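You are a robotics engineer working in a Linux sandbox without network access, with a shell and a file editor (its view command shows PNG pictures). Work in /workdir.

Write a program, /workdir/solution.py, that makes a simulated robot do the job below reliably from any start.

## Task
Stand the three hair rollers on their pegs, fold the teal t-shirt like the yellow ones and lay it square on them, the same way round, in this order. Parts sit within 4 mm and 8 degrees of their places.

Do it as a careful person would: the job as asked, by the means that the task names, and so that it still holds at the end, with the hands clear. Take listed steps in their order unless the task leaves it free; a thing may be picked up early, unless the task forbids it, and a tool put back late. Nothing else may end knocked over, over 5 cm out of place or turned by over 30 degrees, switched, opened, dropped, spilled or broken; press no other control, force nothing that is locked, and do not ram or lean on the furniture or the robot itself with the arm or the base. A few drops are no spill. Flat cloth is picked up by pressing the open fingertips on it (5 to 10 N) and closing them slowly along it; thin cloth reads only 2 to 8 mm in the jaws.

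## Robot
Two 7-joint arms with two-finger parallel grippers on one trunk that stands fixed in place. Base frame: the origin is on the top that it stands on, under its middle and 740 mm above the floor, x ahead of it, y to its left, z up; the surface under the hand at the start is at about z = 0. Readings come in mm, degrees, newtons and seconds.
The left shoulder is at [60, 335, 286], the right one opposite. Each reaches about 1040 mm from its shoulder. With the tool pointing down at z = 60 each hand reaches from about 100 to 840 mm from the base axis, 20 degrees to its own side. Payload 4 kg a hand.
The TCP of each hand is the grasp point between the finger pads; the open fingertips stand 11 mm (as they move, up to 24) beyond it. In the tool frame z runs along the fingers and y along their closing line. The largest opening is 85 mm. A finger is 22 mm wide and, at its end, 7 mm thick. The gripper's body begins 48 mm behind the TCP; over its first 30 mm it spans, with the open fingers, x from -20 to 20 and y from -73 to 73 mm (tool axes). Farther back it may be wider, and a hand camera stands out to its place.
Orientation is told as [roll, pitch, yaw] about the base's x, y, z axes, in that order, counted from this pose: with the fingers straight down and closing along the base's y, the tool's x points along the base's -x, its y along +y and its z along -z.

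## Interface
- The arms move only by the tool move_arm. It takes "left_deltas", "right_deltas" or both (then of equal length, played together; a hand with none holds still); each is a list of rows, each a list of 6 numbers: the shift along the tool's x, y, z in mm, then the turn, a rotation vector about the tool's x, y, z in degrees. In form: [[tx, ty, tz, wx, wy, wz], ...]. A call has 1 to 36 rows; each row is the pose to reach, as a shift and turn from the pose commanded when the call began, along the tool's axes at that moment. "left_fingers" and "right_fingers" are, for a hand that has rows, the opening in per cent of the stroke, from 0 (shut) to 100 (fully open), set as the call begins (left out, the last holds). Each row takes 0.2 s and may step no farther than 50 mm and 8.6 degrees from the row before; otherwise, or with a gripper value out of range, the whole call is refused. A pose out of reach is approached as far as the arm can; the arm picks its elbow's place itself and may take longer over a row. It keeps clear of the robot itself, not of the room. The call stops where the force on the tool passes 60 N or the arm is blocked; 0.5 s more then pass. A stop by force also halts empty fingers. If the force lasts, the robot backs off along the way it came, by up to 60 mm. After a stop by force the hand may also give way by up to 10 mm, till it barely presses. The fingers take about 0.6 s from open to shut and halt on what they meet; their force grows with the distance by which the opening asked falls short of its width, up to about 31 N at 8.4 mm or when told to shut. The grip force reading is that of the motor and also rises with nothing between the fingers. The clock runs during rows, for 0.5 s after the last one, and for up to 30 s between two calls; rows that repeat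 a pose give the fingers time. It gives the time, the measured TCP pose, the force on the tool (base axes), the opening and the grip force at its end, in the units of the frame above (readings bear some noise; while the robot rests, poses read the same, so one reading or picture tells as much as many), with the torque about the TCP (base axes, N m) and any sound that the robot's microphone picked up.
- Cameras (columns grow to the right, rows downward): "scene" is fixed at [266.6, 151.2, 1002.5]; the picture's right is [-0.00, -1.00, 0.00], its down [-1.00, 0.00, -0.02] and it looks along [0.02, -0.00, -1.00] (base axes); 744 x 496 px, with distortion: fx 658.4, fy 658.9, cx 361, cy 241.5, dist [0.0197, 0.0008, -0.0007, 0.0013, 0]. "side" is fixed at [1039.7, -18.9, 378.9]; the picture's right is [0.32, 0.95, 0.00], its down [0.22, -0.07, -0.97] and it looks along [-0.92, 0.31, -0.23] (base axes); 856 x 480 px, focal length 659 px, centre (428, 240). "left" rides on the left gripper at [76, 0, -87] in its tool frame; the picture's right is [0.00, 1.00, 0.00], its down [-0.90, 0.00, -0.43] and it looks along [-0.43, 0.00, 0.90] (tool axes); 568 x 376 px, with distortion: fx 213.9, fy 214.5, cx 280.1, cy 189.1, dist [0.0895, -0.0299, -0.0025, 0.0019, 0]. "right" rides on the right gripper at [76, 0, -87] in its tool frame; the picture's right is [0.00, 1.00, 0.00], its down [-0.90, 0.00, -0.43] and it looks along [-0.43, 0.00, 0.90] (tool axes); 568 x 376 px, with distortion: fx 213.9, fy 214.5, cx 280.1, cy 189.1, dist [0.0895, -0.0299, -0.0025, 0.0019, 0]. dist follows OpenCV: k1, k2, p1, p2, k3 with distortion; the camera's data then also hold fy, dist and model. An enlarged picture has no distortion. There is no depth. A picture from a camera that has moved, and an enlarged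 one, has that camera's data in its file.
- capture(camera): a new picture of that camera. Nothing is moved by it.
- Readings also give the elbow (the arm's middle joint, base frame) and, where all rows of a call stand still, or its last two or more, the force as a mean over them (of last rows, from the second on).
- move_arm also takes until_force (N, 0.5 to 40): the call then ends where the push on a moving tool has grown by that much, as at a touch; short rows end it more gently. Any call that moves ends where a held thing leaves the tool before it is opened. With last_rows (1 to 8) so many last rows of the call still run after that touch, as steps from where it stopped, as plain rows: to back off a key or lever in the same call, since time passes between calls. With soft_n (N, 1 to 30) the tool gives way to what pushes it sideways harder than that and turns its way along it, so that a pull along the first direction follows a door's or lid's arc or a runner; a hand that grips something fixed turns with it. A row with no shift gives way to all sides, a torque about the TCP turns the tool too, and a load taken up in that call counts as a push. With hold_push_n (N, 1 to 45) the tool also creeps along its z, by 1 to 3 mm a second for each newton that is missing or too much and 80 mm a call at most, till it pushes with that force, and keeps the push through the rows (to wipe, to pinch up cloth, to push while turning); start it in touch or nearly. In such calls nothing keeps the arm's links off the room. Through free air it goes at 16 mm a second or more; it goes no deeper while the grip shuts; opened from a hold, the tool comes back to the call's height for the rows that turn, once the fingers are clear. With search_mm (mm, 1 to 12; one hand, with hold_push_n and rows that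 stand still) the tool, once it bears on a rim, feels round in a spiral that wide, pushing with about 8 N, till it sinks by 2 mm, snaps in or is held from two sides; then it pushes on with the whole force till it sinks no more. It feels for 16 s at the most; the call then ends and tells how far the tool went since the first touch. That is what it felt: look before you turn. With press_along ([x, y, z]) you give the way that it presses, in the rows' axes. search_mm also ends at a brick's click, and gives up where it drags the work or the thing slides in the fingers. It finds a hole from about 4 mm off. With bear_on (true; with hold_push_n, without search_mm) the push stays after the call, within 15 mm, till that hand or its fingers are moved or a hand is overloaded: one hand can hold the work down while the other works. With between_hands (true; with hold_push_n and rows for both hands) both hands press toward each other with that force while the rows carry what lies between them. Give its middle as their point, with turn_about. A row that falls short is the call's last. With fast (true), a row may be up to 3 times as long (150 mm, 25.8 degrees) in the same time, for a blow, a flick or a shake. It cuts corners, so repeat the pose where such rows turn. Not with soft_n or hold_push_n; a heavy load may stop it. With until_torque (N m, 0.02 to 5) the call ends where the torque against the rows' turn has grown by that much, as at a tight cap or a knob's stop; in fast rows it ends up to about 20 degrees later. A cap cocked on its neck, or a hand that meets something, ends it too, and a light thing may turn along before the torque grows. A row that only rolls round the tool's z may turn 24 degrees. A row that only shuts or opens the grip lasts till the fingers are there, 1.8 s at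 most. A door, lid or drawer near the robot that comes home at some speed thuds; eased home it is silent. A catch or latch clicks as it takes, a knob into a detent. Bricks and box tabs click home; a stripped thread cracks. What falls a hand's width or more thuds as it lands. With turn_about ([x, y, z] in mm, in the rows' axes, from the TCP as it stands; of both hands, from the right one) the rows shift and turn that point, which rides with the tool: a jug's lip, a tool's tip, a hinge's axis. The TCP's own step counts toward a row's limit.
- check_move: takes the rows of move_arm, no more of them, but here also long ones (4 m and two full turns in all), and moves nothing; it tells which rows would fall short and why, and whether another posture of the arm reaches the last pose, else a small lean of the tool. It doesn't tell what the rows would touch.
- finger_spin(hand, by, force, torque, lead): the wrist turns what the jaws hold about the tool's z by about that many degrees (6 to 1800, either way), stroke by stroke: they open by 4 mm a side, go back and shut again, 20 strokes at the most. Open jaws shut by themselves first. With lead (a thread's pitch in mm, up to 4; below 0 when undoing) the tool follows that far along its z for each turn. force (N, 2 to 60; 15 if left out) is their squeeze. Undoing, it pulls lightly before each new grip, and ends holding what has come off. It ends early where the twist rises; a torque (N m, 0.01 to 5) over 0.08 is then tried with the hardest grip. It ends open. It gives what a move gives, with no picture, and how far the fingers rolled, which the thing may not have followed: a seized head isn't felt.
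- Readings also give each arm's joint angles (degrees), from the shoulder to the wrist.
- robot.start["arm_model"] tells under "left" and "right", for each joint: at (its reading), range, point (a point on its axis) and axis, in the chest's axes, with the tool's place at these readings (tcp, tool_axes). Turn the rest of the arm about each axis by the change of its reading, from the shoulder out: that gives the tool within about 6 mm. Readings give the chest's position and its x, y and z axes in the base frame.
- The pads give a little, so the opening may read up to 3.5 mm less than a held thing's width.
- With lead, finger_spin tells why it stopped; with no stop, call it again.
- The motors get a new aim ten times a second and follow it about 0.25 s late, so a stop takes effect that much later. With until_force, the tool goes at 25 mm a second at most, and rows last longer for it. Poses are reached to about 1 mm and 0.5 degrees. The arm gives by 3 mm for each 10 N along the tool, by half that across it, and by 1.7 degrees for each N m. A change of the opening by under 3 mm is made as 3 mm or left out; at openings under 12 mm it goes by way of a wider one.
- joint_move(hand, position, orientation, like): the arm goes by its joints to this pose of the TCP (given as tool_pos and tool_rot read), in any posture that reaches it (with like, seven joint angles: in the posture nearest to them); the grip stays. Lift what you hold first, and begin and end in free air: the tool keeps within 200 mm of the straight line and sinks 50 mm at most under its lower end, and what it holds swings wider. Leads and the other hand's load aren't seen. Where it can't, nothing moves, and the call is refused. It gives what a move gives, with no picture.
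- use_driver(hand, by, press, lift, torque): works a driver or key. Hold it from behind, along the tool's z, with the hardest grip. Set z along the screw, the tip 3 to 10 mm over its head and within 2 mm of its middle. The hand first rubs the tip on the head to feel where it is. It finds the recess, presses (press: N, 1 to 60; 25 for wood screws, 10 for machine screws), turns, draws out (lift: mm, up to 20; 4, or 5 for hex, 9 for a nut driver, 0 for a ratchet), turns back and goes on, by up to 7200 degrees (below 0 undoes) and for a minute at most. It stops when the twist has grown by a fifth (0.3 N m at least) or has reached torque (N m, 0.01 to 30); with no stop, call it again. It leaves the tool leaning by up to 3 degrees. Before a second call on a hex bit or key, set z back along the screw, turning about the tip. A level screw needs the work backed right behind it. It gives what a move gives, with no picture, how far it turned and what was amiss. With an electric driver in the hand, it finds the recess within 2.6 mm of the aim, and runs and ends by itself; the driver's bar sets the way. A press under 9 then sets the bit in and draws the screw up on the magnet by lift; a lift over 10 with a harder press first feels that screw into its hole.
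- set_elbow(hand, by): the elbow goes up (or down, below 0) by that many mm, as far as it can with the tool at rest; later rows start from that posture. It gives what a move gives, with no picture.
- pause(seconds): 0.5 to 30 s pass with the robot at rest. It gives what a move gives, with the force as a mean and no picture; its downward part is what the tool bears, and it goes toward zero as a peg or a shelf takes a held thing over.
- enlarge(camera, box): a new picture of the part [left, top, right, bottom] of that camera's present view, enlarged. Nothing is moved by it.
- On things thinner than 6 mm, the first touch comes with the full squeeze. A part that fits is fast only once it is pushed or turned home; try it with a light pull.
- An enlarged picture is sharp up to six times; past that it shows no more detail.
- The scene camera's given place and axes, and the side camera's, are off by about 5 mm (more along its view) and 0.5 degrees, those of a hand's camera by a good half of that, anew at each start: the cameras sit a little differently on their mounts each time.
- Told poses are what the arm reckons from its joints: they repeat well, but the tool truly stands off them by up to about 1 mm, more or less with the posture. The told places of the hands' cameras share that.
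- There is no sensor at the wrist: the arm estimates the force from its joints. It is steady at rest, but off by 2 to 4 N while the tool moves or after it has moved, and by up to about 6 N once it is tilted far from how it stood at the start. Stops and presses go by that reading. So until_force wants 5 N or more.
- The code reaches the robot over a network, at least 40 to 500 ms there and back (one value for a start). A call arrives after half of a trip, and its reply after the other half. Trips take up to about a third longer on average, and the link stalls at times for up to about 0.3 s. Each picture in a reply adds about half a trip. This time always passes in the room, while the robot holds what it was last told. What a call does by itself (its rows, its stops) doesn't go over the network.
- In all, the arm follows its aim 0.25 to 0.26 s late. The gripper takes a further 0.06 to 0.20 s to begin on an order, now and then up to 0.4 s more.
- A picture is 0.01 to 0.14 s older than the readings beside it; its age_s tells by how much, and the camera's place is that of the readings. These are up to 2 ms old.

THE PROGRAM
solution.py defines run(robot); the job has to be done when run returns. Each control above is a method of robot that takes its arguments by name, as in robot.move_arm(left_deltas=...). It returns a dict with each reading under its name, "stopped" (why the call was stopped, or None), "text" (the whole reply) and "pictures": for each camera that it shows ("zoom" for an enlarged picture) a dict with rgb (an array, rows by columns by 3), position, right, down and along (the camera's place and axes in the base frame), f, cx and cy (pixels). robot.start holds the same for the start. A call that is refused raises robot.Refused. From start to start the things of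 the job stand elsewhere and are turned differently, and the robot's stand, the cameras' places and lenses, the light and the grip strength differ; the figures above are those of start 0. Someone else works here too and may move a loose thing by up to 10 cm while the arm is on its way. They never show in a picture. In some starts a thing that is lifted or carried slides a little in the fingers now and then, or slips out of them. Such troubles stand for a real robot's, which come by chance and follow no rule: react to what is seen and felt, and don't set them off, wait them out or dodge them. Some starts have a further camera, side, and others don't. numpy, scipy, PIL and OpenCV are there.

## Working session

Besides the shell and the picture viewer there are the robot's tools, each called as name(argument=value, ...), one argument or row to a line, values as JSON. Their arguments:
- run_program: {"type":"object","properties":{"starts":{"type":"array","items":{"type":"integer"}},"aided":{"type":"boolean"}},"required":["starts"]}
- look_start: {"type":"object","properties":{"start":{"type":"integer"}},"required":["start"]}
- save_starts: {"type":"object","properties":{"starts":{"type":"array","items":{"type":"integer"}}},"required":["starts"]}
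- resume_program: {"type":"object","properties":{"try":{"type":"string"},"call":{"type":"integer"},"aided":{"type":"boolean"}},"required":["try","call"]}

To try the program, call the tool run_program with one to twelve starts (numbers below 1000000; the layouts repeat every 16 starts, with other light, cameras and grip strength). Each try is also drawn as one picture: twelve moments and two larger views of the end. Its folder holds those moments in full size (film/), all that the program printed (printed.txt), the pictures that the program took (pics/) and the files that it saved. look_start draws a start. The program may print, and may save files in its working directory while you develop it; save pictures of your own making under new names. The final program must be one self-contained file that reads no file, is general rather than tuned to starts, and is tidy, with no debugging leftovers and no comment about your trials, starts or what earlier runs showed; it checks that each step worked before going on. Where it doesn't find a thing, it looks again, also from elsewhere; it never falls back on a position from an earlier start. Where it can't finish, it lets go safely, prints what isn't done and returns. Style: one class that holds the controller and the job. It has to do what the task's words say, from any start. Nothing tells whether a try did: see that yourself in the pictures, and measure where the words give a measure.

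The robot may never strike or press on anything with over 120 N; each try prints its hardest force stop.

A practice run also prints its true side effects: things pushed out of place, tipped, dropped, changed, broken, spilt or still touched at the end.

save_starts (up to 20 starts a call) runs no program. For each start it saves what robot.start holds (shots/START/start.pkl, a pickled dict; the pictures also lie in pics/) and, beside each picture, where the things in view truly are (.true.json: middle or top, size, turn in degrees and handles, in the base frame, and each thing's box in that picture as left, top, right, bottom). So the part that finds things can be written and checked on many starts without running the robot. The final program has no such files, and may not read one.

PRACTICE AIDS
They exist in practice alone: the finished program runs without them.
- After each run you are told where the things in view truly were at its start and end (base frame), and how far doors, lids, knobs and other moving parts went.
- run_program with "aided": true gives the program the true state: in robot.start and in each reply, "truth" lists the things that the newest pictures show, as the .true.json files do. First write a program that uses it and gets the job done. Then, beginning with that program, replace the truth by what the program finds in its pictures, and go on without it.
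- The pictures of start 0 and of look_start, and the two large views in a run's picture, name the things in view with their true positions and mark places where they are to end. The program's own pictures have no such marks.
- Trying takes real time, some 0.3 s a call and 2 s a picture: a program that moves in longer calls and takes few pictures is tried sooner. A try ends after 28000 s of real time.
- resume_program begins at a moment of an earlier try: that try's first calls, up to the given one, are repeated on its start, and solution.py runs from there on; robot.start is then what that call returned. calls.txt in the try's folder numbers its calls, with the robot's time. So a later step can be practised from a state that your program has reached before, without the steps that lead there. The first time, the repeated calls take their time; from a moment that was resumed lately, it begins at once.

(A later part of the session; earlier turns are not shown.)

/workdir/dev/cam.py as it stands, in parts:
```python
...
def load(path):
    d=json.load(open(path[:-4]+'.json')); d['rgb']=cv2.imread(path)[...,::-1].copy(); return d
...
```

```bash
cd /workdir; cat dev/fold.py; cat dev/devtools.py dev/x5.py
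```

```text
    # ---- cloth: seeing it on the table

    def survey(self, z=4.0):
        """The shirt's outline on the map, from two looks of the left hand."""
        teal, rgb, best = np.zeros(GRID.shape[:2], bool), np.zeros(GRID.shape[:2] + (3,), np.uint8), np.full(GRID.shape[:2], np.inf)
        ways = {h: [[*self.pose[h][:2], max(self.pose[h][2], 230)], p] for h, p in zip(HANDS, ([410, 130, 400], [370, -240, 380]))}
        self.lead(ways, {h: -180 for h in HANDS}, 110, rest=1, jaws={h: 85 for h in HANDS})
        for hand in HANDS:
            if abs(self.reply[hand + "_joint angles"][0] - POSTURE[hand][0]) > 65:
                self.reset_posture(hand)
        for point in (None, [215, 80, 290]):
            if point:
                self.lead({"left": [point]}, speed=110, rest=1)
            self.last_look = picture = self.capture("left")
            view, seen = top_view(picture, z)
            slant = np.linalg.norm(GRID - picture["position"][:2], axis=-1) / picture["position"][2]
            better = seen & (slant < best)
            teal[better], rgb[better], best[better] = self.mask(picture, "teal", z)[better], view[better], slant[better]
        teal = ndimage.binary_fill_holes(largest(ndimage.binary_closing(teal, iterations=3)))
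        self.seen_rgb = rgb
        return teal

    def reset_posture(self, hand):
        try:
            self.reply = self.robot.joint_move(hand=hand, position=list(self.reply[hand + "_tool_pos"]),
                                               orientation=list(self.reply[hand + "_tool_rot"]), like=POSTURE[hand])
        except self.robot.Refused:
            return
        self.adopt_measured(hand)

    def fit_edge(self, mask, frame, edge):
        """The frame near this one that lays the edge on the mask's outline best, and the mean gap that is left."""
        gap = np.minimum((ndimage.distance_transform_edt(mask) + ndimage.distance_transform_edt(~mask) - 0.5) * CELL, 14)
        middle = edge.mean(0)
        du, dv = (a.ravel() for a in np.meshgrid(np.arange(-66, 67, 3.0), np.arange(-54, 55, 3.0)))
        middles = place(frame, middle[0] + du, middle[1] + dv)
        turns = np.arange(-24, 25, 3.0)
        gaps = np.array([gap[cell(middles[:, None] + place(np.array([0, 0, frame[2] + t]), *(edge - middle).T))].mean(1) for t in turns])
        i, k = np.unravel_index((gaps + (du ** 2 + dv ** 2) / 5000 + turns[:, None] ** 2 / 800).argmin(), gaps.shape)
        return frame_through(middles[k], *middle, frame[2] + turns[i]), gaps[i, k]

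    def fit_ends(self, mask):
        """The frames of the open shirt at its collar and at its hem, or None if it does not lie open with the collar near."""
        frame = frame_through(GRID[mask].mean(0), 40, 245, self.bench[2] + 180)
        (top, top_gap), (hem, hem_gap) = self.fit_edge(mask, frame, SHOULDER[22:]), self.fit_edge(mask, frame, HEM[48:])
        length = dist(place(top, FOLD, 440), place(hem, FOLD, 0))
        self.note("ends", top, hem, top_gap, hem_gap, length)
        self.show(self.seen_rgb, mask, lines=[place(top, *SHOULDER[22:].T), place(hem, *HEM[48:].T)])
        return (top, hem) if max(top_gap, hem_gap) < 7 and 380 < length < 480 else None

    def enlarge(self, picture, point, reach):
        """A sharper picture of the square round the point."""
        pixels = project(picture, point + reach * np.array([[1, 1, 0], [1, -1, 0], [-1, 1, 0], [-1, -1, 0]]))
        size = np.array(picture["rgb"].shape[1::-1])
        box = np.r_[np.clip(pixels.min(0), 0, size - 40), np.clip(pixels.max(0), 40, size)]
        return self.robot.enlarge(camera=picture["camera"], box=[int(v) for v in box])["pictures"]["zoom"]

    def neckline(self, picture, frame, z):
        """How plainly the stitched arc of a front neckline shows round the frame's origin, and the u of its middle."""
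        steps = np.arange(-110.0, 111.0)
        rgb, seen = top_view(picture, z, place(frame, *np.meshgrid(steps, steps)), hand=False)
        level = cv2.GaussianBlur(np.log(rgb[..., 1] + np.float32(5)), (0, 0), 1.3)
        shifts = np.stack(np.meshgrid(np.arange(-26, 27, 1.5), np.arange(-24, 25, 1.5)), -1).reshape(-1, 1, 2)
        rays = along(np.linspace(-115, -20, 48)).T
        best = (0.0, 0.0)
        for radii in itertools.product((52, 57, 62, 67), (57, 62)):
            inner, on, outer = (cv2.remap(level, *np.moveaxis(110 + shifts + rays * np.add(radii, d), -1, 0).astype(np.float32), cv2.INTER_LINEAR)
                                for d in (-5.5, 0, 5.5))
            dark = np.clip(np.minimum(inner, outer) - on, -0.03, 0.06).reshape(len(shifts), 8, -1).mean(2)
            scores = np.sort(dark, 1)[:, 2:6].mean(1)
            best = max(best, (scores.max(), shifts[scores.argmax(), 0, 0]))
        return best

    def border(self, mask, start, direction):
        """Where the cloth ends, going from a place on it in this direction."""
        way = start + np.outer(np.arange(0, 300), direction)
        return way[np.argmin(np.r_[mask[cell(way)][:-1], False])]

    # ---- cloth: folding

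    def work(self, u, v, z):
        return [*place(self.bench, u, v), z]

    def pair(self, span, rows, ahead=0.0):
        """Ways for the hands that hold the shirt along the bench; each row is u, height and a shift away from the robot."""
        return {"left": [self.work(u + ahead, 250 + span / 2 + out, z) for u, z, out in rows],
                "right": [self.work(u, 250 - span / 2 + out, z) for u, z, out in rows]}

    def lift_side(self, mask, top, hem):
        """Lift the shirt by both ends of the fold line on the right, and draw that taut; gives its length."""
        near = self.border(mask, place(top, FOLD, 390), along(top[2])) - 22 * along(top[2])
        far = self.border(mask, place(hem, FOLD, 60), -along(hem[2])) + 22 * along(hem[2])
        far += max(far[0] - 530, 0) * unit(near - far)
        self.note("grips", near, far)
        yaw = heading(far - near) - 180
        if not self.pinch({"right": (near, yaw), "left": (far, yaw)}, 32):
            self.release(HANDS, 50, 90)
            raise Lost("the shirt's edge was missed")
        ways = self.pair(dist(near, far), [(-100, 430, 50)])
        self.lead({"right": [[*near, 150], *ways["right"]], "left": [[*far, 150], *ways["left"]]}, {h: self.bench[2] - 180 for h in HANDS}, 60)
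        return self.tighten()

    def tighten(self):
        self.lead(self.pair(500, [(-100, 430, 50)]), speed=20, until_force=5)
        self.note("span", self.span())
        return self.span() - 12

    def lay(self, ways, speed=36):
        """Lead both hands down to the table and let the cloth go there."""
        if not self.lead(ways, None, speed, rest=1):
            raise Lost("the hands did not get down to the table")
        self.release(HANDS, 40, 90)

    def turn_over(self, span, ahead=0.0):
        """Draw the shirt, which hangs between the hands, onto the table from the right."""
        self.lead(self.pair(span, [(-310, 440, 20)], ahead), speed=55, rest=3)
        self.capture("side")
        self.lay(self.pair(span, [(-270, 400, 15), (-110, 235, 8), (60, 70, 4), (FOLD - 6, 34, 4)], ahead))

    def lay_strip(self, span):
        """Draw the far side of the hanging shirt onto the table and lay the middle back over it, with the near side under."""
        self.lead(self.pair(span, [(-200, 440, 35)]), speed=55, rest=3)
        self.lead(self.pair(span, [(-160, 400, 35), (30, 285, 35), (FOLD + 35, 220, 35)]), speed=30, rest=2)
        self.lay(self.pair(span, [(FOLD - 20, 215, 32), (30, 185, 30), (-50, 110, 28), (-FOLD + 12, 40, 28)]), speed=26)

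    def fit_box(self, mask, near):
        """The frame (middle, heading near this one), width and length of the rectangle that fits the mask."""
        points = GRID[mask]

        def bounds(h):
            return np.percentile(local(np.array([0, 0, h]), points), [2, 98], axis=1)
        h = min(near + np.arange(-44, 45), key=lambda h: np.diff(bounds(h), axis=0).prod())
        low, high = bounds(h)
        return np.r_[place(np.array([0, 0, h]), *(low + high) / 2), h], *((high - low) / 0.96)

    def move_to_pile(self, mask, pile):
        """Lift the strip by its middle, so that it hangs folded in half, and lay it on the pile."""
        frame, width, length = self.fit_box(mask, self.bench[2])
        collar = np.percentile(local(frame, GRID[mask])[1], 0.3)
        self.note("strip", frame, width, length, collar)
        sides = {"left": 78, "right": -78}
        grips = {h: (place(frame, u, collar + 242), frame[2] - 270) for h, u in sides.items()}
        self.pinch(grips, 50, 1)
        self.lead({h: [[*p, 150], [*p, 320]] for h, (p, _) in grips.items()}, speed=32)
        self.capture("side")
        self.lead({h: [[*place(pile, u, -135), 320]] for h, u in sides.items()}, {h: pile[2] - 270 for h in HANDS}, 45, rest=3)
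        self.move({h: [self.at(h, [*place(pile, u, v), z], None, -tilt * along(pile[2]))
                       for v, z, tilt in ((-120, 285, 0), (-70, 235, 5), (30, 150, 15), (105, 49 + 38, 25))]
                   for h, u in sides.items()}, step=28, rest=1)
        self.capture("side")
        self.release(HANDS, 44, 90)

    def see_pile(self):
        picture = self.capture("right")
        mask = ndimage.binary_fill_holes(largest(self.mask(picture, "yellow", 45)))
        frame, width, length = self.fit_box(mask, 0)
        self.note("pile", frame, width, length)
        self.show(top_view(picture, 45)[0], mask)
        return frame

    def front_up(self, top):
        """Whether the front neckline shows; if so, the frame is set on its middle."""
        middle = place(top, 0, 460)
        score, u = self.neckline(self.enlarge(self.last_look, np.r_[place(top, 0, 430), 4], 95), np.r_[middle, top[2]], 4)
        self.note("neckline", 100 * score, u)
        if score > 0.033:
            top[:2] = place(top, u, 0)
        return score > 0.033

    def do_shirt(self):
        strip = False
        for _ in range(14):
            try:
                mask = self.survey()
                if strip:
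                    strip = False
                    self.show(self.seen_rgb, mask)
                    self.capture("side")
                    self.move_to_pile(mask, self.see_pile())
                    return
                ends = self.fit_ends(mask)
                if not ends:
                    self.unfold(mask)
                elif self.front_up(ends[0]):
                    self.lay_strip(self.lift_side(mask, *ends))
                    strip = True
                else:
                    self.turn_over(self.lift_side(mask, *ends))
            except Lost as trouble:
                self.note("LOST", trouble)
                self.put_down()
        raise RuntimeError("the shirt is not folded")


import os, time, pickle, re
_log = open('log.txt', 'a')
def log(*a):
    _log.write(' '.join(str(np.round(x, 1).tolist()) if isinstance(x, np.ndarray) else str(x) for x in a) + '\n'); _log.flush()
_m = re.search(r'start(\d+)', os.getcwd())
START = int(_m.group(1)) if _m else -1
class Spy:
    cap = 1e9
    def __init__(s, robot):
        s.r = robot; s.start = robot.start; s.Refused = robot.Refused; s.n = 0; s.truth = None; s.t = robot.start.get('time', 0); s.things = {}
    def __getattr__(s, name):
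        def call(**k):
            if s.t > s.cap: s.cap = 1e9; raise RuntimeError('dev limit')
            t = time.time(); L = getattr(s.r, name)(**k); s.n += 1
            for x in L.get('truth', []) or []:
                if 'teal' in x['name']: s.truth = x
            if 'time' in L:
                hs = [h for h in HANDS if h + '_deltas' in k or k.get('hand') == h]
                n = len(k[hs[0] + '_deltas']) if name == 'move_arm' else 0
                I = lambda v: ','.join('%.0f' % a for a in v)
                log('#%d %s n=%d t=%.1f dt=%.1f real=%.0f' % (s.n, name[:4], n, L['time'], L['time'] - s.t, time.time() - t),
                    *['%s %s F%s w%.1f E%s J%s' % (h[0].upper(), I(L[h + '_tool_pos']), I(L[h + '_contact_force']), L[h + '_grip_width'], I(L[h + '_elbow'][:2]), I(L[h + '_joint angles'])) for h in hs],
                    (L['stopped'] or '')[:110], *[l[:400] for l in L['text'].split('\n') if re.search('hardest|sound|heard|short|reach', l)])
                s.t = L['time']
            else:
                log('#%d %s %s' % (s.n, name, k.get('camera', '')), *([np.array(s.truth['own_corners'], int), np.array(s.truth['neck'], int), s.truth['lies_open']] if s.truth and name == 'capture' else []))
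            return L
        return call
class Dev(Job):
    k = 0
    def capture(self, camera):
        if camera == 'side':
            try: return self.robot.capture(camera=camera)
            except Exception: return None
        self.last = super().capture(camera)
        return self.last
    def note(self, *a):
        def f(x):
            if isinstance(x, np.ndarray): return np.round(x, 1).tolist()
            if isinstance(x, (list, tuple)): return [f(y) for y in x]
            if isinstance(x, (float, np.floating)): return round(float(x), 2)
            return x
        log(*[f(x) for x in a])
    def pinch(self, grips, *a, **k):
        r = super().pinch(grips, *a, **k)
        return r
    def stretch(self, *a, **k):
        span = super().stretch(*a, **k)
        self.robot.capture(camera='scene'); tr = self.robot.truth
        if tr:
            P = np.array(tr['own_corners'] + [tr['neck']]); N = ['hem1', 'hem2', 'slv?1', 'slv?2', 'neck']
            log('HELD', *['%s=%s(%.0f)' % (h[0], N[np.linalg.norm(P - self.pose[h][:3], axis=1).argmin()], np.linalg.norm(P - self.pose[h][:3], axis=1).min()) for h in HANDS])
        return span
    def zoom(self, camera, point, r=100):
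        pic = self.last
        px = project(pic, np.array([[point[0] + a, point[1] + b, 5] for a in (-r, r) for b in (-r, r)]))
        box = [int(v) for v in (*np.maximum(px.min(0), 0), *np.minimum(px.max(0), pic['rgb'].shape[1::-1]))]
        return self.robot.enlarge(camera=camera, box=box)['pictures']['zoom']
    def show(self, rgb, mask=None, marks=(), lines=(), name=''):
        im = np.ascontiguousarray(rgb[..., ::-1]); self.k += 1
        tr = self.robot.truth
        with open('v%02d.pkl' % self.k, 'wb') as f: pickle.dump(dict(rgb=rgb, mask=mask, truth=tr, call=self.robot.n), f)
        px = lambda p: (int((p[1] - MAP_Y[0]) / CELL), int((p[0] - MAP_X[0]) / CELL))
        if mask is not None:
            cv2.drawContours(im, cv2.findContours(mask.astype(np.uint8), cv2.RETR_LIST, cv2.CHAIN_APPROX_NONE)[0], -1, (255, 255, 255), 1)
        if tr:
            for p, c in zip(tr['own_corners'] + [tr['neck']], [(0, 0, 255), (0, 140, 255), (255, 0, 0), (255, 200, 0), (255, 0, 255)]):
                cv2.circle(im, px(p), 4, c, -1 if p[2] < 70 else 1)
        for p in marks: cv2.drawMarker(im, px(p), (0, 255, 0), cv2.MARKER_CROSS, 10, 1)
        for l in lines: cv2.polylines(im, [np.array([px(p) for p in l])], False, (0, 255, 255), 1)
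        im = np.ascontiguousarray(im[::-1, ::-1])
        cv2.imwrite('v%02d.png' % self.k, im)
        log('view', self.k, name)

L, R = HANDS
class Dev2(Dev):
    def enlarge(self, *a):
        self.z = super().enlarge(*a); return self.z
    def front_up(self, f):
        tr = self.robot.truth; f0 = f.copy(); seen = super().front_up(f)
        if not tr: return seen
        h1, h2 = np.array(tr['own_corners'][:2]); n = np.array(tr['neck'])
        face = float(np.cross(h2 - h1, n - (h1 + h2) / 2)[2]) > 0
        pickle.dump((self.z, f0, face, n), open('z%02d.pkl' % self.k, 'wb'))
        log('FRONT', face, 'neck', np.array(local(f0, n)))
        if not face: f[:] = f0
        return face
def run(robot):
    j = Dev2(Spy(robot))
    try:
        j.do_rollers(); log('ROLLERS', j.robot.t); j.robot.cap = j.robot.t + 275
        j.do_shirt()
        j.lead({"left": [[*j.pose["left"][:2], 330], [400, 300, 380]], "right": [[*j.pose["right"][:2], 330], [370, -220, 380]]}, {h: -180 for h in HANDS}, 110, rest=1, jaws={R: 85})
        p = j.capture(R); j.show(top_view(p, 60)[0]); j.capture('side'); log('END', j.robot.truth)
        pickle.dump(j.enlarge(p, np.r_[j.robot.truth['centre']], 160), open('end.pkl', 'wb'))
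    except RuntimeError as e:
        log('FAILED', e); print(e)
```

```bash
cd /workdir; cat dev/rollers.py; cat dev/brief.py dev/sheet.py dev/look.py
```

```text
    # ---- hair rollers

    def circles(self, picture, middle, z, peg=False):
        """The rollers' bores, or the pegs' tops, that lie on the level z round about middle."""
        steps = np.arange(-260.0, 260.0)
        grid = middle + np.stack(np.meshgrid(steps, steps, indexing="ij"), -1)
        rgb, seen = top_view(picture, z, grid, hand=False)
        rgb = cv2.GaussianBlur(rgb.astype(np.float32), (0, 0), 0.8)
        level = np.log(rgb[..., 1] + 6) if peg else np.log(np.maximum(rgb[..., 0] - rgb[..., 1], 0) + 6)
        inside, outside = (7.0, 11.5) if peg else (12.5, 7.5)

        def ring(image, radius):
            return np.array([cv2.warpAffine(image, np.c_[np.eye(2), radius * along(a)], image.shape,
                                            flags=cv2.INTER_LINEAR | cv2.WARP_INVERSE_MAP) for a in range(0, 360, 24)])
        edges = np.sort(ring(level, inside) - ring(level, outside), 0)
        score = edges[2] + edges.mean(0)
        if not peg:
            score += 0.5 * (ring(level, 13.5) - ring(level, 17.5)).mean(0)
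        pink = np.median(ring(chroma(rgb, 0.5)[..., 0].copy(), inside), 0) - self.wood[picture["camera"]][0] > 0.3
        good = (edges[2] > (0.3 if peg else 0.1)) & (pink != peg) & ndimage.minimum_filter(seen, 21, mode="constant")
        found = []
        for i, j in np.argwhere(good & (score == ndimage.maximum_filter(score, 21))):
            near = np.s_[i - 4:i + 5, j - 4:j + 5]
            weight = np.maximum(score[near] - 0.75 * score[i, j], 1e-9)
            found.append(np.tensordot(weight, grid[near], 2) / weight.sum())
        return found

    def facing(self, hand, point):
        """The yaw with which the hand's camera looks outwards over the point."""
        return heading(point - self.shoulder[hand][:2]) - 30

    def look_down(self, hand, point, height, turn=0.0):
        """A picture with the hand's camera right over the point."""
        yaw = self.facing(hand, point) + turn
        self.travel(hand, [*(point + CAMERA_OUT * along(yaw)), height], yaw)
        return self.capture(hand)

    def see_stand(self, picture, near):
        """The stand's three places as (xy, has a roller), or nothing; and the bare pegs in view."""
        pegs = self.circles(picture, near, PEG_TOP, peg=True)
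        sites = [(p, False) for p in pegs] + [(p, True) for p in self.circles(picture, near, SEAT + ROLLER_LENGTH)]

        def misfit(three):
            a, b, c = (site[0] for site in three)
            return abs(dist(a, c) - 2 * PEG_PITCH) + 2 * dist((a + c) / 2, b)
        stand = min(itertools.permutations(sites, 3), key=misfit, default=())
        self.note("stand", stand, stand and misfit(stand))
        return list(stand) if stand and misfit(stand) < 12 else [], [p for p in pegs if dist(p, near) < 160]

    def find_stand(self):
        """Look at the stand from above: where it was last, then at each dark brown block in view."""
        def hints():
            if self.stand:
                yield self.stand[1][0]
            for picture in self.views():
                yield from self.blobs(self.mask(picture, "brown", SEAT), 3000, 20000)[:2]
        for hint in hints():
            for _ in range(2):
                hand = self.nearer_hand(hint)
                picture = self.look_down(hand, hint, 270)
                stand, pegs = self.see_stand(picture, hint)
                if stand:
                    self.stand = stand
                    return hand, picture
                if not pegs:
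                    break
                hint = np.mean(pegs, 0)
        raise RuntimeError("the roller stand was not found")

    def loose_pink(self, picture):
        """Pink blobs, less the rollers that are on the stand."""
        pink = self.mask(picture, "pink", 35.0)
        eye = np.asarray(picture["position"])
        for place, taken in self.stand:
            for z in np.arange(SEAT, SEAT + ROLLER_LENGTH + 1, 15.5) if taken else ():
                spot = eye[:2] + (place - eye[:2]) * (eye[2] - 35) / (eye[2] - z)
                pink &= np.linalg.norm(GRID - spot, axis=-1) > 28
        return self.blobs(pink, 350, 9000)

    def standing_rollers(self, picture, near):
        seated = [project(picture, [[*p, SEAT + ROLLER_LENGTH]]) for p, taken in self.stand if taken]
        return [p for p in self.circles(picture, near, BOARD + ROLLER_LENGTH)
                if all(dist(project(picture, [[*p, BOARD + ROLLER_LENGTH]]), q) > 14 for q in seated)]

    def calibrate(self, hand, roller):
        """The roller seems to move as the hand turns round it, by as much as the camera sits off its told place."""
        first = tool_axes(self.pose[hand])[:2, :2]
        again = self.standing_rollers(self.look_down(hand, roller, 165, -130), roller)
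        shift = min((p - roller for p in again), key=np.linalg.norm, default=None)
        if shift is not None and np.linalg.norm(shift) < 22:
            self.camera_shift[hand] = np.r_[np.linalg.solve(first - tool_axes(self.pose[hand])[:2, :2], shift), 0]
            self.note("camera", self.camera_shift[hand])

    def upright(self, point, yaw, lean):
        """A pose that leans about the jaws' closing line only, towards the side of the hand's camera."""
        return np.r_[point, -lean * along(yaw), yaw]

    def inward_lean(self, hand, point, yaw):
        """The least such lean with which the elbow bends far enough for a point close to the shoulder."""
        rel = np.asarray(point, float) - self.shoulder[hand]
        leans = np.radians(np.arange(0, 41))
        span = np.linalg.norm(rel + 310 * np.c_[np.outer(np.sin(leans), along(yaw)), np.cos(leans)], axis=1)
        return float(np.argmax(np.r_[span[:-1] > 260, True]))

    def take_roller(self, hand, roller, peg):
        """Grip the standing roller near this place; gives the lean that it is held with, or None."""
        for attempt in range(4):
            loose = self.standing_rollers(self.look_down(hand, roller, 165), roller)
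            self.note("loose", loose)
            if not loose:
                return None
            before, roller = roller, min(loose, key=lambda p: dist(p, roller))
            if dist(before, roller) < 25:
                if hand in self.camera_shift or attempt > 1:
                    break
                self.calibrate(hand, roller)
        others = [p for p in loose if p is not roller] + [p for p, _ in self.stand]
        yaw, grip = self.facing(hand, roller), BOARD + GRIP_HEIGHT

        def crowding(turn):
            pads = [roller + side * 36 * along(yaw + turn + 90) for side in (-1, 1)]
            return abs(turn) / 20 + sum(max(48 - dist(p, q), 0) for p in others for q in pads)
        yaw += min(range(-90, 21, 10), key=crowding)
        lean = max(self.inward_lean(hand, [*peg, SEAT + GRIP_HEIGHT], self.facing(hand, peg)),
                   self.inward_lean(hand, [*roller, grip], yaw))
        self.move({hand: [self.upright([*roller, z], yaw, lean) for z in (135, 100)]}, step=70, turn=16, rest=1, jaws={hand: 50})
        if self.move({hand: self.upright([*roller, grip], yaw, lean)}, step=16, rest=1):
            self.move({hand: self.pose[hand]}, rest=3, jaws={hand: 21})
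            if 24 < self.reply[hand + "_grip_width"] < 34 and self.move({hand: self.pose[hand] + [0, 0, 110, 0, 0, 0]}, step=40):
                return lean
        self.let_go([hand], 50, 90)
        return None

    def seat_roller(self, hand, peg, lean):
        """Carry the held roller to the bare peg, look at that once more, and push the roller down over it."""
        for _ in range(3):
            yaw = self.facing(hand, peg)
            if not self.move({hand: self.at(hand, [*(peg + CAMERA_OUT * along(yaw)), 175], yaw)}, step=40, rest=1):
                break
            pegs = self.circles(self.capture(hand), peg, PEG_TOP, peg=True)
            self.note("pegs", pegs)
            before, peg = peg, min(pegs, key=lambda p: dist(p, peg), default=peg)
            if dist(before, peg) < 25:
                break
        over = [self.upright([*peg, GRIP_HEIGHT + z], yaw, lean) for z in (118, 82)]
        if self.reply[hand + "_grip_width"] > 24 and self.move({hand: over}, step=30, rest=1):
            self.move({hand: self.upright([*peg, GRIP_HEIGHT + SEAT - 4], yaw, lean)}, step=10, until_force=7)
            self.note("depth", self.reply[hand + "_tool_pos"][2] - GRIP_HEIGHT)
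            if self.reply[hand + "_tool_pos"][2] - GRIP_HEIGHT > PEG_TOP - 18:
                self.move({hand: self.pose[hand]}, rest=2, hold_push_n=10, search_mm=7,
                          press_along=[float(v) for v in -tool_axes(self.pose[hand])[2]])
                self.adopt_measured(hand)
                self.note("depth after search", self.reply[hand + "_tool_pos"][2] - GRIP_HEIGHT)
        self.let_go([hand], 46, 80)

    def do_rollers(self):
        for _ in range(12):
            hand, picture = self.find_stand()
            bare = [p for p, taken in self.stand if not taken]
            if not bare:
                return
            peg = min(bare, key=lambda p: dist(p, self.shoulder[hand][:2]))
            hints = self.standing_rollers(picture, peg) or next(
                filter(None, map(self.loose_pink, itertools.chain([picture], self.views()))), None)
            if not hints:
                raise RuntimeError("a hair roller was not found")
            lean = self.take_roller(hand, min(hints, key=lambda p: dist(p, peg)), peg)
            if lean is not None:
                self.seat_roller(hand, peg, lean)
        raise RuntimeError("not all hair rollers are on their pegs")
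import sys,glob,re
for d in sorted(glob.glob(f'/workdir/runs/{sys.argv[1]}_start*'),key=lambda d:int(re.findall(r'start(\d+)',d)[0])):
    s=re.findall(r'start(\d+)',d)[0]
    if len(sys.argv)>2 and s not in sys.argv[2].split(','): continue
    out=[]; t=0; v=0; on=False
    for l in open(d+'/log.txt'):
        l=l.strip()
        m=re.search(r' t=([\d.]+)',l)
        if m: t=float(m[1])
        if l.startswith('view'): v=int(l.split()[1])
        if l.startswith('#'):
            if 'out of reach' in l and 'set_' not in l: out.append('REACH'+l.split()[0])
            elif 'stopped' in l and 'as much as was asked' not in l: out.append('STOP'+l.split()[0])
            elif 'join' in l: out.append('reset')
            if 'heard' in l or 'sound' in l: out.append('SOUND'+l.split()[0])
            continue
        if re.match('stand|loose|camera|pegs|depth|view|grips',l): continue
        if l.startswith('ends'): l='v%d ends '%(v+1)+' '.join(l.split()[-3:])
        if l.startswith('trailing'): l='v%d '%v+' '.join(l.split('[')[0].split()[1:])+' %.1f'%min(eval('['+l.split('[')[1].split(']')[0]+']'))
        if l.startswith('END'): l='END t=%.0f'%t
        if l.startswith('span'): l='%.0f'%float(l.split()[1])
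        if l.startswith('HELD'): l=l[5:].replace('?','').replace(' ','')
        if l.startswith('pile'): continue
        if l.startswith('LOST') or l.startswith('FAILED'): l+=' t=%.0f'%t
        out.append(l[:90])
    print('s'+s,'|'.join(out))
import sys,glob,cv2,numpy as np,os
# sheet.py RUN views(comma or 'all' or negative) [starts] [scale] [cols]
run=sys.argv[1]; views=sys.argv[2]; starts=sys.argv[3].split(',') if len(sys.argv)>3 and sys.argv[3]!='-' else None
sc=float(sys.argv[4]) if len(sys.argv)>4 else 0.8; cols=int(sys.argv[5]) if len(sys.argv)>5 else 4
ims=[]
for d in sorted(glob.glob(f'/workdir/runs/{run}_*start*'),key=lambda d:int(''.join(c for c in d.split('start')[1].split('_')[0] if c.isdigit()))):
    s=d.split('start')[1].split('_')[0]
    if starts and s not in starts: continue
    fs=sorted(glob.glob(d+'/v[0-9]*.png'))
    if views!='all':
        sel=[]
        for v in views.split(','):
            if ':' in v: a,b=v.split(':'); sel+=fs[int(a)-1 if int(a)>0 else int(a):int(b) if b else None]
            else:
                i=int(v)-1 if int(v)>0 else int(v); sel.append(fs[i] if -len(fs)<=i<len(fs) else None)
        fs=sel
    for f in fs:
        im=cv2.imread(f) if f else np.zeros((460,660,3),np.uint8)
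        if im.shape[:2]==(460,660): im=im[100:410,150:600] if int(s)%16!=8 else im[40:350,40:490]
        else: im=cv2.resize(im,(450,310))
        im=np.clip(im*(130/max(np.percentile(im[...,1],85),40)),0,255).astype(np.uint8)
        im=cv2.resize(im,None,fx=sc,fy=sc,interpolation=cv2.INTER_AREA if sc<1 else cv2.INTER_CUBIC)
        cv2.putText(im,f's{s} {os.path.basename(f)[:-4] if f else ""}',(3,14),0,0.5,(255,255,255),1); ims.append(im)
while len(ims)%cols: ims.append(ims[0]*0)
cv2.imwrite('/tmp/a.png',np.vstack([np.hstack(ims[i:i+cols]) for i in range(0,len(ims),cols)]))
import sys,glob,cv2,numpy as np,os,subprocess
# look.py RUN start [scale] [cols]: top views and side pictures of one try
run,s=sys.argv[1:3]; sc=sys.argv[3] if len(sys.argv)>3 else '0.9'; cols=sys.argv[4] if len(sys.argv)>4 else '4'
subprocess.run(['python3','/workdir/dev/sheet.py',run,'all',s,sc,cols]); a=cv2.imread('/tmp/a.png')
fs=[f for f in sorted(glob.glob(f'/workdir/runs/{run}_start{s}/pics/*side*.png')) if '/000_' not in f]
w=a.shape[1]//4; ims=[np.clip(cv2.resize(cv2.imread(f)[200:480,:480],(w,w*280//480),interpolation=cv2.INTER_AREA)*1.3,0,255).astype(np.uint8) for f in fs]
while len(ims)%4: ims.append(ims[0]*0)
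r=[np.pad(np.hstack(ims[i:i+4]),((0,0),(0,a.shape[1]-4*w),(0,0))) for i in range(0,len(ims),4)]
cv2.imwrite('/tmp/a.png',np.vstack([a]+r))
```

```bash
cd /workdir; python3 dev/brief.py 022 | cut -c1-220
```

```text
s16 ROLLERS 75.6|v1 ends 11.51 14.0 387.65|577|l=hem1(21)r=slv1(28)|v4 left sleeve 4.1|404|v5 ends 3.23 7.75 347.81|542|l=slv1(103)r=hem1(25)|v8 right sleeve 6.2|532|l=slv1(106)r=hem1(27)|v10 right sleeve 5.0|389|l=slv1(
s17 ROLLERS 95.0|v1 ends 11.05 13.02 332.13|576|l=hem1(35)r=slv1(38)|v4 left sleeve 2.3|395|v5 ends 2.18 3.5 435.64|neckline 1.38 -9.5|FRONT False neck [3.4, 459.8]|446|v6 ends 4.95 5.16 413.08|neckline 2.28 11.5|FRONT T
s18 ROLLERS 70.7|v1 ends 11.15 14.0 384.69|554|l=hem1(33)r=slv1(26)|v4 left sleeve 2.7|359|v5 ends 3.13 1.63 439.43|neckline 1.58 -12.5|FRONT False neck [1.8, 456.6]|458|v6 ends 3.91 6.24 414.54|neckline 3.88 10.0|FRONT 
s19 ROLLERS 75.4|v1 ends 12.3 12.41 328.0|STOP#61|LOST the shirt slipped out t=93|v2 ends 10.9 14.0 389.28|557|l=slv1(24)r=hem1(31)|v5 right sleeve 3.0|510|l=slv1(24)r=slv2(28)|v6 hem 2.4|575|l=hem2(22)r=slv2(28)|v7 left
s20 ROLLERS 67.6|v1 ends 11.5 14.0 387.65|577|l=hem1(33)r=slv1(27)|v4 left sleeve 3.0|398|v5 ends 3.43 3.46 426.85|neckline 0.52 26.5|FRONT False neck [2.4, 457.7]|LOST the shirt slipped out t=174|v6 ends 11.43 14.0 384.
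s21 ROLLERS 80.3|v1 ends 12.22 12.73 332.64|565|l=hem1(30)r=slv1(33)|v4 left sleeve 2.6|409|v5 ends 2.92 5.86 433.57|neckline 0.93 -11.0|FRONT False neck [6.2, 463.6]|451|v6 ends 3.23 6.3 435.79|neckline 2.67 -3.5|FRONT 
s22 ROLLERS 87.8|v1 ends 11.33 14.0 384.69|559|l=hem1(34)r=slv1(49)|v4 left sleeve 4.0|388|v5 ends 2.7 7.55 390.65|562|l=slv1(39)r=hem1(29)|v8 right sleeve 3.3|487|l=slv1(39)r=slv2(31)|REACH#136|REACH#137|REACH#138|REACH
s23 ROLLERS 66.6|v1 ends 14.0 14.0 440.0|604|l=slv2(24)r=hem2(17)|v4 right sleeve 3.1|528|l=slv2(24)r=slv1(18)|v5 hem 6.3|599|l=hem1(25)r=slv1(18)|v7 left sleeve 4.0|401|v8 ends 3.1 2.02 427.23|neckline 0.96 -14.0|FRONT 
s25 ROLLERS 81.0|v1 ends 14.0 14.0 440.0|595|l=slv2(28)r=hem2(35)|v4 right sleeve 3.7|515|l=slv2(28)r=slv1(26)|v5 right sleeve 5.2|573|l=hem1(19)r=slv1(29)|v7 left sleeve 3.5|400|v8 ends 3.01 8.89 391.23|587|l=slv1(27)r=
s27 ROLLERS 79.2|v1 ends 11.39 14.0 384.69|519|l=hem1(30)r=neck(27)|v4 left sleeve 6.6|558|l=hem1(29)r=slv1(61)|v6 left sleeve 5.7|405|v7 ends 7.07 13.22 393.1|461|l=slv1(45)r=hem1(118)|REACH#142|492|l=slv1(126)r=hem1(11
s29 ROLLERS 68.9|v1 ends 14.0 14.0 440.0|557|l=slv2(24)r=hem2(37)|v4 right sleeve 2.8|506|l=slv2(24)r=slv1(29)|554|l=hem1(26)r=slv1(29)|v6 left sleeve 5.1|385|v7 ends 3.23 2.88 429.32|neckline 1.71 -12.5|FRONT False neck
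s31 ROLLERS 76.2|v1 ends 12.28 12.52 327.86|559|l=slv2(19)r=hem2(25)|v4 right sleeve 3.7|494|l=slv2(18)r=slv1(31)|577|l=hem1(31)r=slv1(30)|v6 left sleeve 3.3|464|v7 ends 3.27 1.58 449.83|neckline 0.85 -12.5|FRONT False n
```

```bash
cd /workdir; python3 dev/brief.py 022
```

```text
s16 ROLLERS 75.6|v1 ends 11.51 14.0 387.65|577|l=hem1(21)r=slv1(28)|v4 left sleeve 4.1|404|v5 ends 3.23 7.75 347.81|542|l=slv1(103)r=hem1(25)|v8 right sleeve 6.2|532|l=slv1(106)r=hem1(27)|v10 right sleeve 5.0|389|l=slv1(108)r=slv2(24)|REACH#152|REACH#153|REACH#154|REACH#156|REACH#157|REACH#160|REACH#162|REACH#163|REACH#166|REACH#168|REACH#169|LOST the tip of the shirt was missed t=315|REACH#173|REACH#176|reset|REACH#179|v14 ends 11.15 14.0 385.55|FAILED dev limit t=353
s17 ROLLERS 95.0|v1 ends 11.05 13.02 332.13|576|l=hem1(35)r=slv1(38)|v4 left sleeve 2.3|395|v5 ends 2.18 3.5 435.64|neckline 1.38 -9.5|FRONT False neck [3.4, 459.8]|446|v6 ends 4.95 5.16 413.08|neckline 2.28 11.5|FRONT True neck [-10.0, 459.4]|464|strip [334.6, 97.6, 7.0] 202.49 463.6 -241.35|END t=272
s18 ROLLERS 70.7|v1 ends 11.15 14.0 384.69|554|l=hem1(33)r=slv1(26)|v4 left sleeve 2.7|359|v5 ends 3.13 1.63 439.43|neckline 1.58 -12.5|FRONT False neck [1.8, 456.6]|458|v6 ends 3.91 6.24 414.54|neckline 3.88 10.0|FRONT True neck [-8.1, 455.9]|439|strip [346.2, 106.7, 6.0] 215.6 440.25 -227.09|END t=240
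s19 ROLLERS 75.4|v1 ends 12.3 12.41 328.0|STOP#61|LOST the shirt slipped out t=93|v2 ends 10.9 14.0 389.28|557|l=slv1(24)r=hem1(31)|v5 right sleeve 3.0|510|l=slv1(24)r=slv2(28)|v6 hem 2.4|575|l=hem2(22)r=slv2(28)|v7 left sleeve 4.8|437|v8 ends 1.91 1.19 450.9|neckline 5.46 7.0|FRONT True neck [4.0, 460.1]|444|strip [341.2, 102.1, 6.0] 214.89 462.55 -232.31|END t=294
s20 ROLLERS 67.6|v1 ends 11.5 14.0 387.65|577|l=hem1(33)r=slv1(27)|v4 left sleeve 3.0|398|v5 ends 3.43 3.46 426.85|neckline 0.52 26.5|FRONT False neck [2.4, 457.7]|LOST the shirt slipped out t=174|v6 ends 11.43 14.0 384.69|594|l=slv1(29)r=hem1(31)|v9 right sleeve 2.0|516|l=slv1(29)r=slv2(30)|v10 right sleeve 3.8|578|l=hem2(23)r=slv2(31)|v12 left sleeve 4.0|LOST the shirt slipped out t=321|v13 ends 14.0 14.0 440.0|FAILED dev limit t=343
s21 ROLLERS 80.3|v1 ends 12.22 12.73 332.64|565|l=hem1(30)r=slv1(33)|v4 left sleeve 2.6|409|v5 ends 2.92 5.86 433.57|neckline 0.93 -11.0|FRONT False neck [6.2, 463.6]|451|v6 ends 3.23 6.3 435.79|neckline 2.67 -3.5|FRONT True neck [-21.8, 460.2]|457|strip [348.1, 99.7, 5.0] 208.68 436.73 -228.46|END t=274
s22 ROLLERS 87.8|v1 ends 11.33 14.0 384.69|559|l=hem1(34)r=slv1(49)|v4 left sleeve 4.0|388|v5 ends 2.7 7.55 390.65|562|l=slv1(39)r=hem1(29)|v8 right sleeve 3.3|487|l=slv1(39)r=slv2(31)|REACH#136|REACH#137|REACH#138|REACH#140|REACH#141|REACH#143|REACH#144|LOST the shirt is not in view t=312|REACH#147|REACH#148|reset|v11 ends 14.0 14.0 440.0|REACH#156|REACH#157|FAILED dev limit t=365
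s23 ROLLERS 66.6|v1 ends 14.0 14.0 440.0|604|l=slv2(24)r=hem2(17)|v4 right sleeve 3.1|528|l=slv2(24)r=slv1(18)|v5 hem 6.3|599|l=hem1(25)r=slv1(18)|v7 left sleeve 4.0|401|v8 ends 3.1 2.02 427.23|neckline 0.96 -14.0|FRONT False neck [3.5, 453.4]|439|v9 ends 3.39 1.64 449.04|neckline 5.58 -9.5|FRONT True neck [-11.7, 457.0]|426|strip [341.7, 104.9, 6.0] 210.48 457.15 -231.07|END t=282
s25 ROLLERS 81.0|v1 ends 14.0 14.0 440.0|595|l=slv2(28)r=hem2(35)|v4 right sleeve 3.7|515|l=slv2(28)r=slv1(26)|v5 right sleeve 5.2|573|l=hem1(19)r=slv1(29)|v7 left sleeve 3.5|400|v8 ends 3.01 8.89 391.23|587|l=slv1(27)r=hem1(28)|v11 right sleeve 2.1|515|l=slv1(27)r=slv2(28)|v12 hem 5.6|584|l=hem2(24)r=slv2(28)|v13 left sleeve 4.9|FAILED dev limit t=358
s27 ROLLERS 79.2|v1 ends 11.39 14.0 384.69|519|l=hem1(30)r=neck(27)|v4 left sleeve 6.6|558|l=hem1(29)r=slv1(61)|v6 left sleeve 5.7|405|v7 ends 7.07 13.22 393.1|461|l=slv1(45)r=hem1(118)|REACH#142|492|l=slv1(126)r=hem1(116)|525|l=slv1(128)r=hem1(63)|v12 right sleeve 4.8|384|l=slv1(116)r=slv2(31)|REACH#177|REACH#178|REACH#179|REACH#181|REACH#182|REACH#185|REACH#187|REACH#188|REACH#191|REACH#193|REACH#194|LOST the tip of the shirt was missed t=356|FAILED dev limit t=356
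s29 ROLLERS 68.9|v1 ends 14.0 14.0 440.0|557|l=slv2(24)r=hem2(37)|v4 right sleeve 2.8|506|l=slv2(24)r=slv1(29)|554|l=hem1(26)r=slv1(29)|v6 left sleeve 5.1|385|v7 ends 3.23 2.88 429.32|neckline 1.71 -12.5|FRONT False neck [1.9, 461.4]|LOST the shirt's edge was missed t=212|v8 ends 3.84 3.73 431.36|neckline 1.26 -5.0|FRONT False neck [7.1, 456.5]|456|v9 ends 3.96 1.62 426.71|neckline 4.31 4.0|FRONT True neck [-14.2, 460.3]|432|strip [350.2, 94.1, 7.0] 211.38 450.88 -230.32|END t=289
s31 ROLLERS 76.2|v1 ends 12.28 12.52 327.86|559|l=slv2(19)r=hem2(25)|v4 right sleeve 3.7|494|l=slv2(18)r=slv1(31)|577|l=hem1(31)r=slv1(30)|v6 left sleeve 3.3|464|v7 ends 3.27 1.58 449.83|neckline 0.85 -12.5|FRONT False neck [-3.6, 452.1]|434|v8 ends 3.11 1.19 441.42|neckline 4.42 8.5|FRONT True neck [-7.3, 458.8]|415|strip [347.3, 100.3, 8.0] 205.28 456.01 -231.79|END t=312
```

```bash
cd /workdir; cat > dev/ends.py <<'E'
import sys,glob,pickle,cv2,numpy as np,re
ims=[]
for d in sorted(glob.glob(f'/workdir/runs/{sys.argv[1]}_start*/end.pkl'),key=lambda d:int(re.findall(r'start(\d+)',d)[0])):
    s=re.findall(r'start(\d+)',d)[0]
    if len(sys.argv)>2 and s not in sys.argv[2].split(','): continue
    p=pickle.load(open(d,'rb')); im=p['rgb'][...,::-1].astype(np.float32)
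    im=cv2.resize(np.clip(im*150/np.percentile(im[...,1],80),0,255).astype(np.uint8),(380,380),interpolation=cv2.INTER_AREA)
    cv2.putText(im,'s'+s,(3,14),0,0.5,(255,255,255),1); ims.append(im)
while len(ims)%4: ims.append(ims[0]*0)
cv2.imwrite('/tmp/b.png',np.vstack([np.hstack(ims[i:i+4]) for i in range(0,len(ims),4)]))
E
python3 dev/ends.py 022; grep -h ^END runs/022_start*/log.txt | cut -c1-600
```

```text
END {'name': 'teal t-shirt', 'centre': [339.0, -240.0, 64.0], 'corners': [[461.0, -329.0, 62.0], [437.0, -124.0, 65.0], [197.0, -151.0, 54.0], [264.0, -371.0, 47.0]], 'top_z': 91.0, 'own_corners': [[264.0, -371.0, 47.0], [270.0, -202.0, 59.0], [280.0, -253.0, 53.0], [305.0, -284.0, 64.0]], 'lies_open': 0.31, 'neck': [221.0, -244.0, 51.0]}
END {'name': 'teal t-shirt', 'centre': [390.0, -262.0, 63.0], 'corners': [[498.0, -346.0, 65.0], [476.0, -119.0, 69.0], [266.0, -160.0, 49.0], [290.0, -380.0, 57.0]], 'top_z': 98.0, 'own_corners': [[335.0, -378.0, 67.0], [302.0, -250.0, 51.0], [409.0, -204.0, 64.0], [332.0, -291.0, 65.0]], 'lies_open': 0.33, 'neck': [263.0, -252.0, 51.0]}
END {'name': 'teal t-shirt', 'centre': [342.0, -257.0, 61.0], 'corners': [[477.0, -182.0, 61.0], [260.0, -113.0, 56.0], [209.0, -350.0, 67.0], [417.0, -390.0, 64.0]], 'top_z': 86.0, 'own_corners': [[214.0, -358.0, 35.0], [272.0, -177.0, 64.0], [287.0, -223.0, 62.0], [261.0, -274.0, 64.0]], 'lies_open': 0.33, 'neck': [223.0, -208.0, 49.0]}
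END {'name': 'teal t-shirt', 'centre': [333.0, -192.0, 63.0], 'corners': [[453.0, -86.0, 63.0], [219.0, -83.0, 43.0], [195.0, -263.0, 61.0], [411.0, -306.0, 63.0]], 'top_z': 97.0, 'own_corners': [[226.0, -266.0, 58.0], [244.0, -144.0, 52.0], [366.0, -181.0, 55.0], [253.0, -202.0, 56.0]], 'lies_open': 0.31, 'neck': [215.0, -142.0, 52.0]}
END {'name': 'teal t-shirt', 'centre': [379.0, -172.0, 62.0], 'corners': [[503.0, -245.0, 62.0], [470.0, -43.0, 68.0], [242.0, -83.0, 46.0], [302.0, -313.0, 57.0]], 'top_z': 86.0, 'own_corners': [[298.0, -308.0, 45.0], [301.0, -86.0, 58.0], [333.0, -173.0, 59.0], [329.0, -188.0, 61.0]], 'lies_open': 0.31, 'neck': [258.0, -199.0, 41.0]}
END {'name': 'teal t-shirt', 'centre': [326.0, -250.0, 64.0], 'corners': [[473.0, -312.0, 67.0], [382.0, -113.0, 69.0], [168.0, -217.0, 56.0], [284.0, -402.0, 56.0]], 'top_z': 87.0, 'own_corners': [[281.0, -365.0, 52.0], [228.0, -200.0, 48.0], [251.0, -254.0, 63.0], [304.0, -289.0, 60.0]], 'lies_open': 0.32, 'neck': [205.0, -286.0, 51.0]}
END {'name': 'teal t-shirt', 'centre': [337.0, -259.0, 64.0], 'corners': [[483.0, -314.0, 69.0], [384.0, -123.0, 69.0], [188.0, -216.0, 75.0], [301.0, -409.0, 59.0]], 'top_z': 91.0, 'own_corners': [[279.0, -372.0, 56.0], [218.0, -204.0, 41.0], [258.0, -271.0, 62.0], [306.0, -295.0, 68.0]], 'lies_open': 0.31, 'neck': [220.0, -295.0, 51.0]}
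```

View /tmp/b.png

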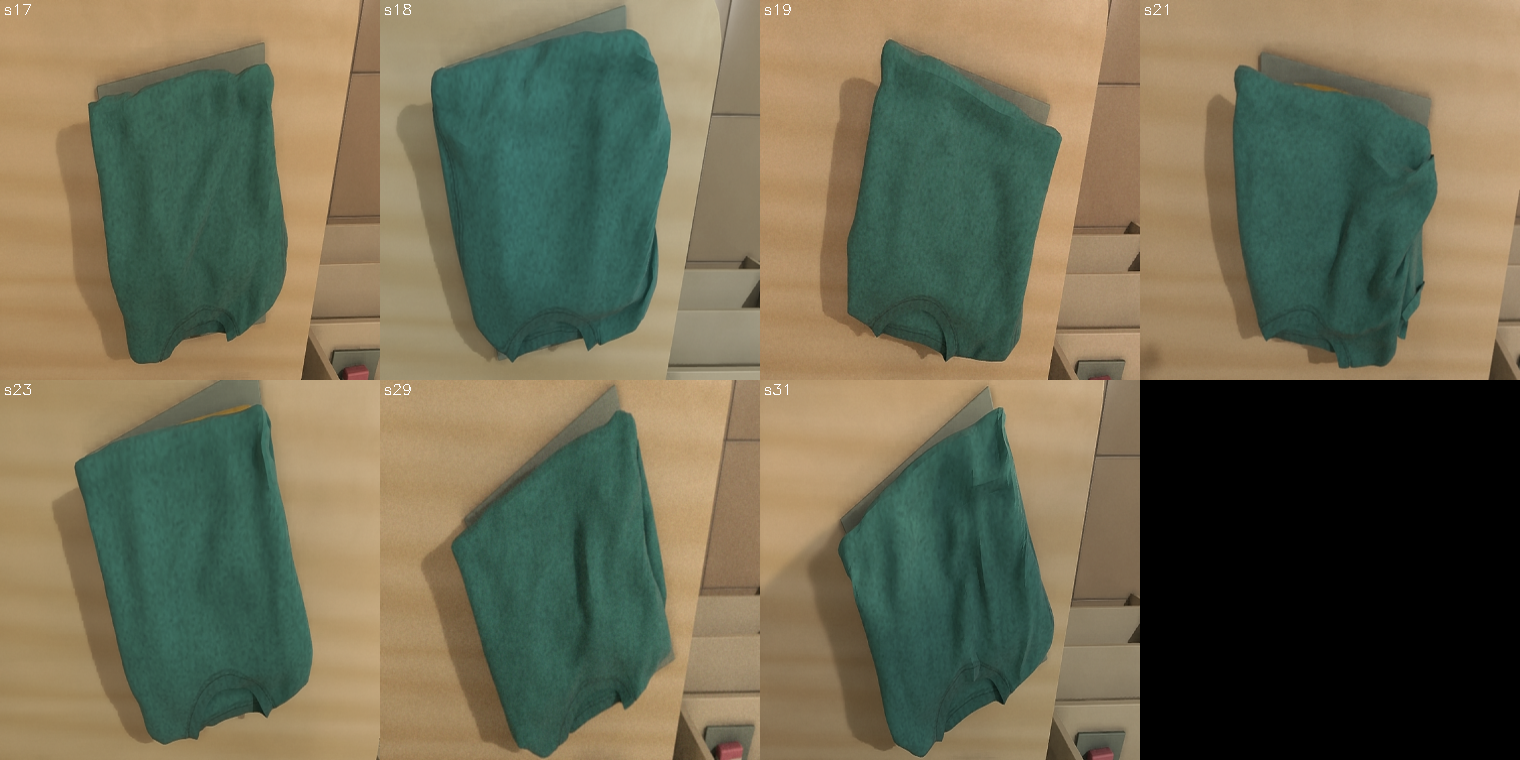

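```bash
cd /workdir; python3 - <<'E'
import cv2,numpy as np,glob
sel=[(16,4),(16,5),(22,4),(22,5),(25,7),(25,8),(27,6),(27,7),(20,4),(20,5),(20,6),(17,5),(17,6),(17,7),(18,5),(18,6),(18,7),(21,5),(21,6),(21,7)]
ims=[]
for s,v in sel:
    im=cv2.imread(f'runs/022_start{s}/v{v:02d}.png')[100:410,150:600]
    im=np.clip(im*(130/max(np.percentile(im[...,1],85),40)),0,255).astype(np.uint8)
    im=cv2.resize(im,None,fx=0.8,fy=0.8,interpolation=cv2.INTER_AREA)
    cv2.putText(im,f's{s} v{v}',(3,14),0,0.5,(255,255,255),1); ims.append(im)
cv2.imwrite('/tmp/a.png',np.vstack([np.hstack(ims[i:i+4]) for i in range(0,len(ims),4)]))
E
```

```text
(no output)
```

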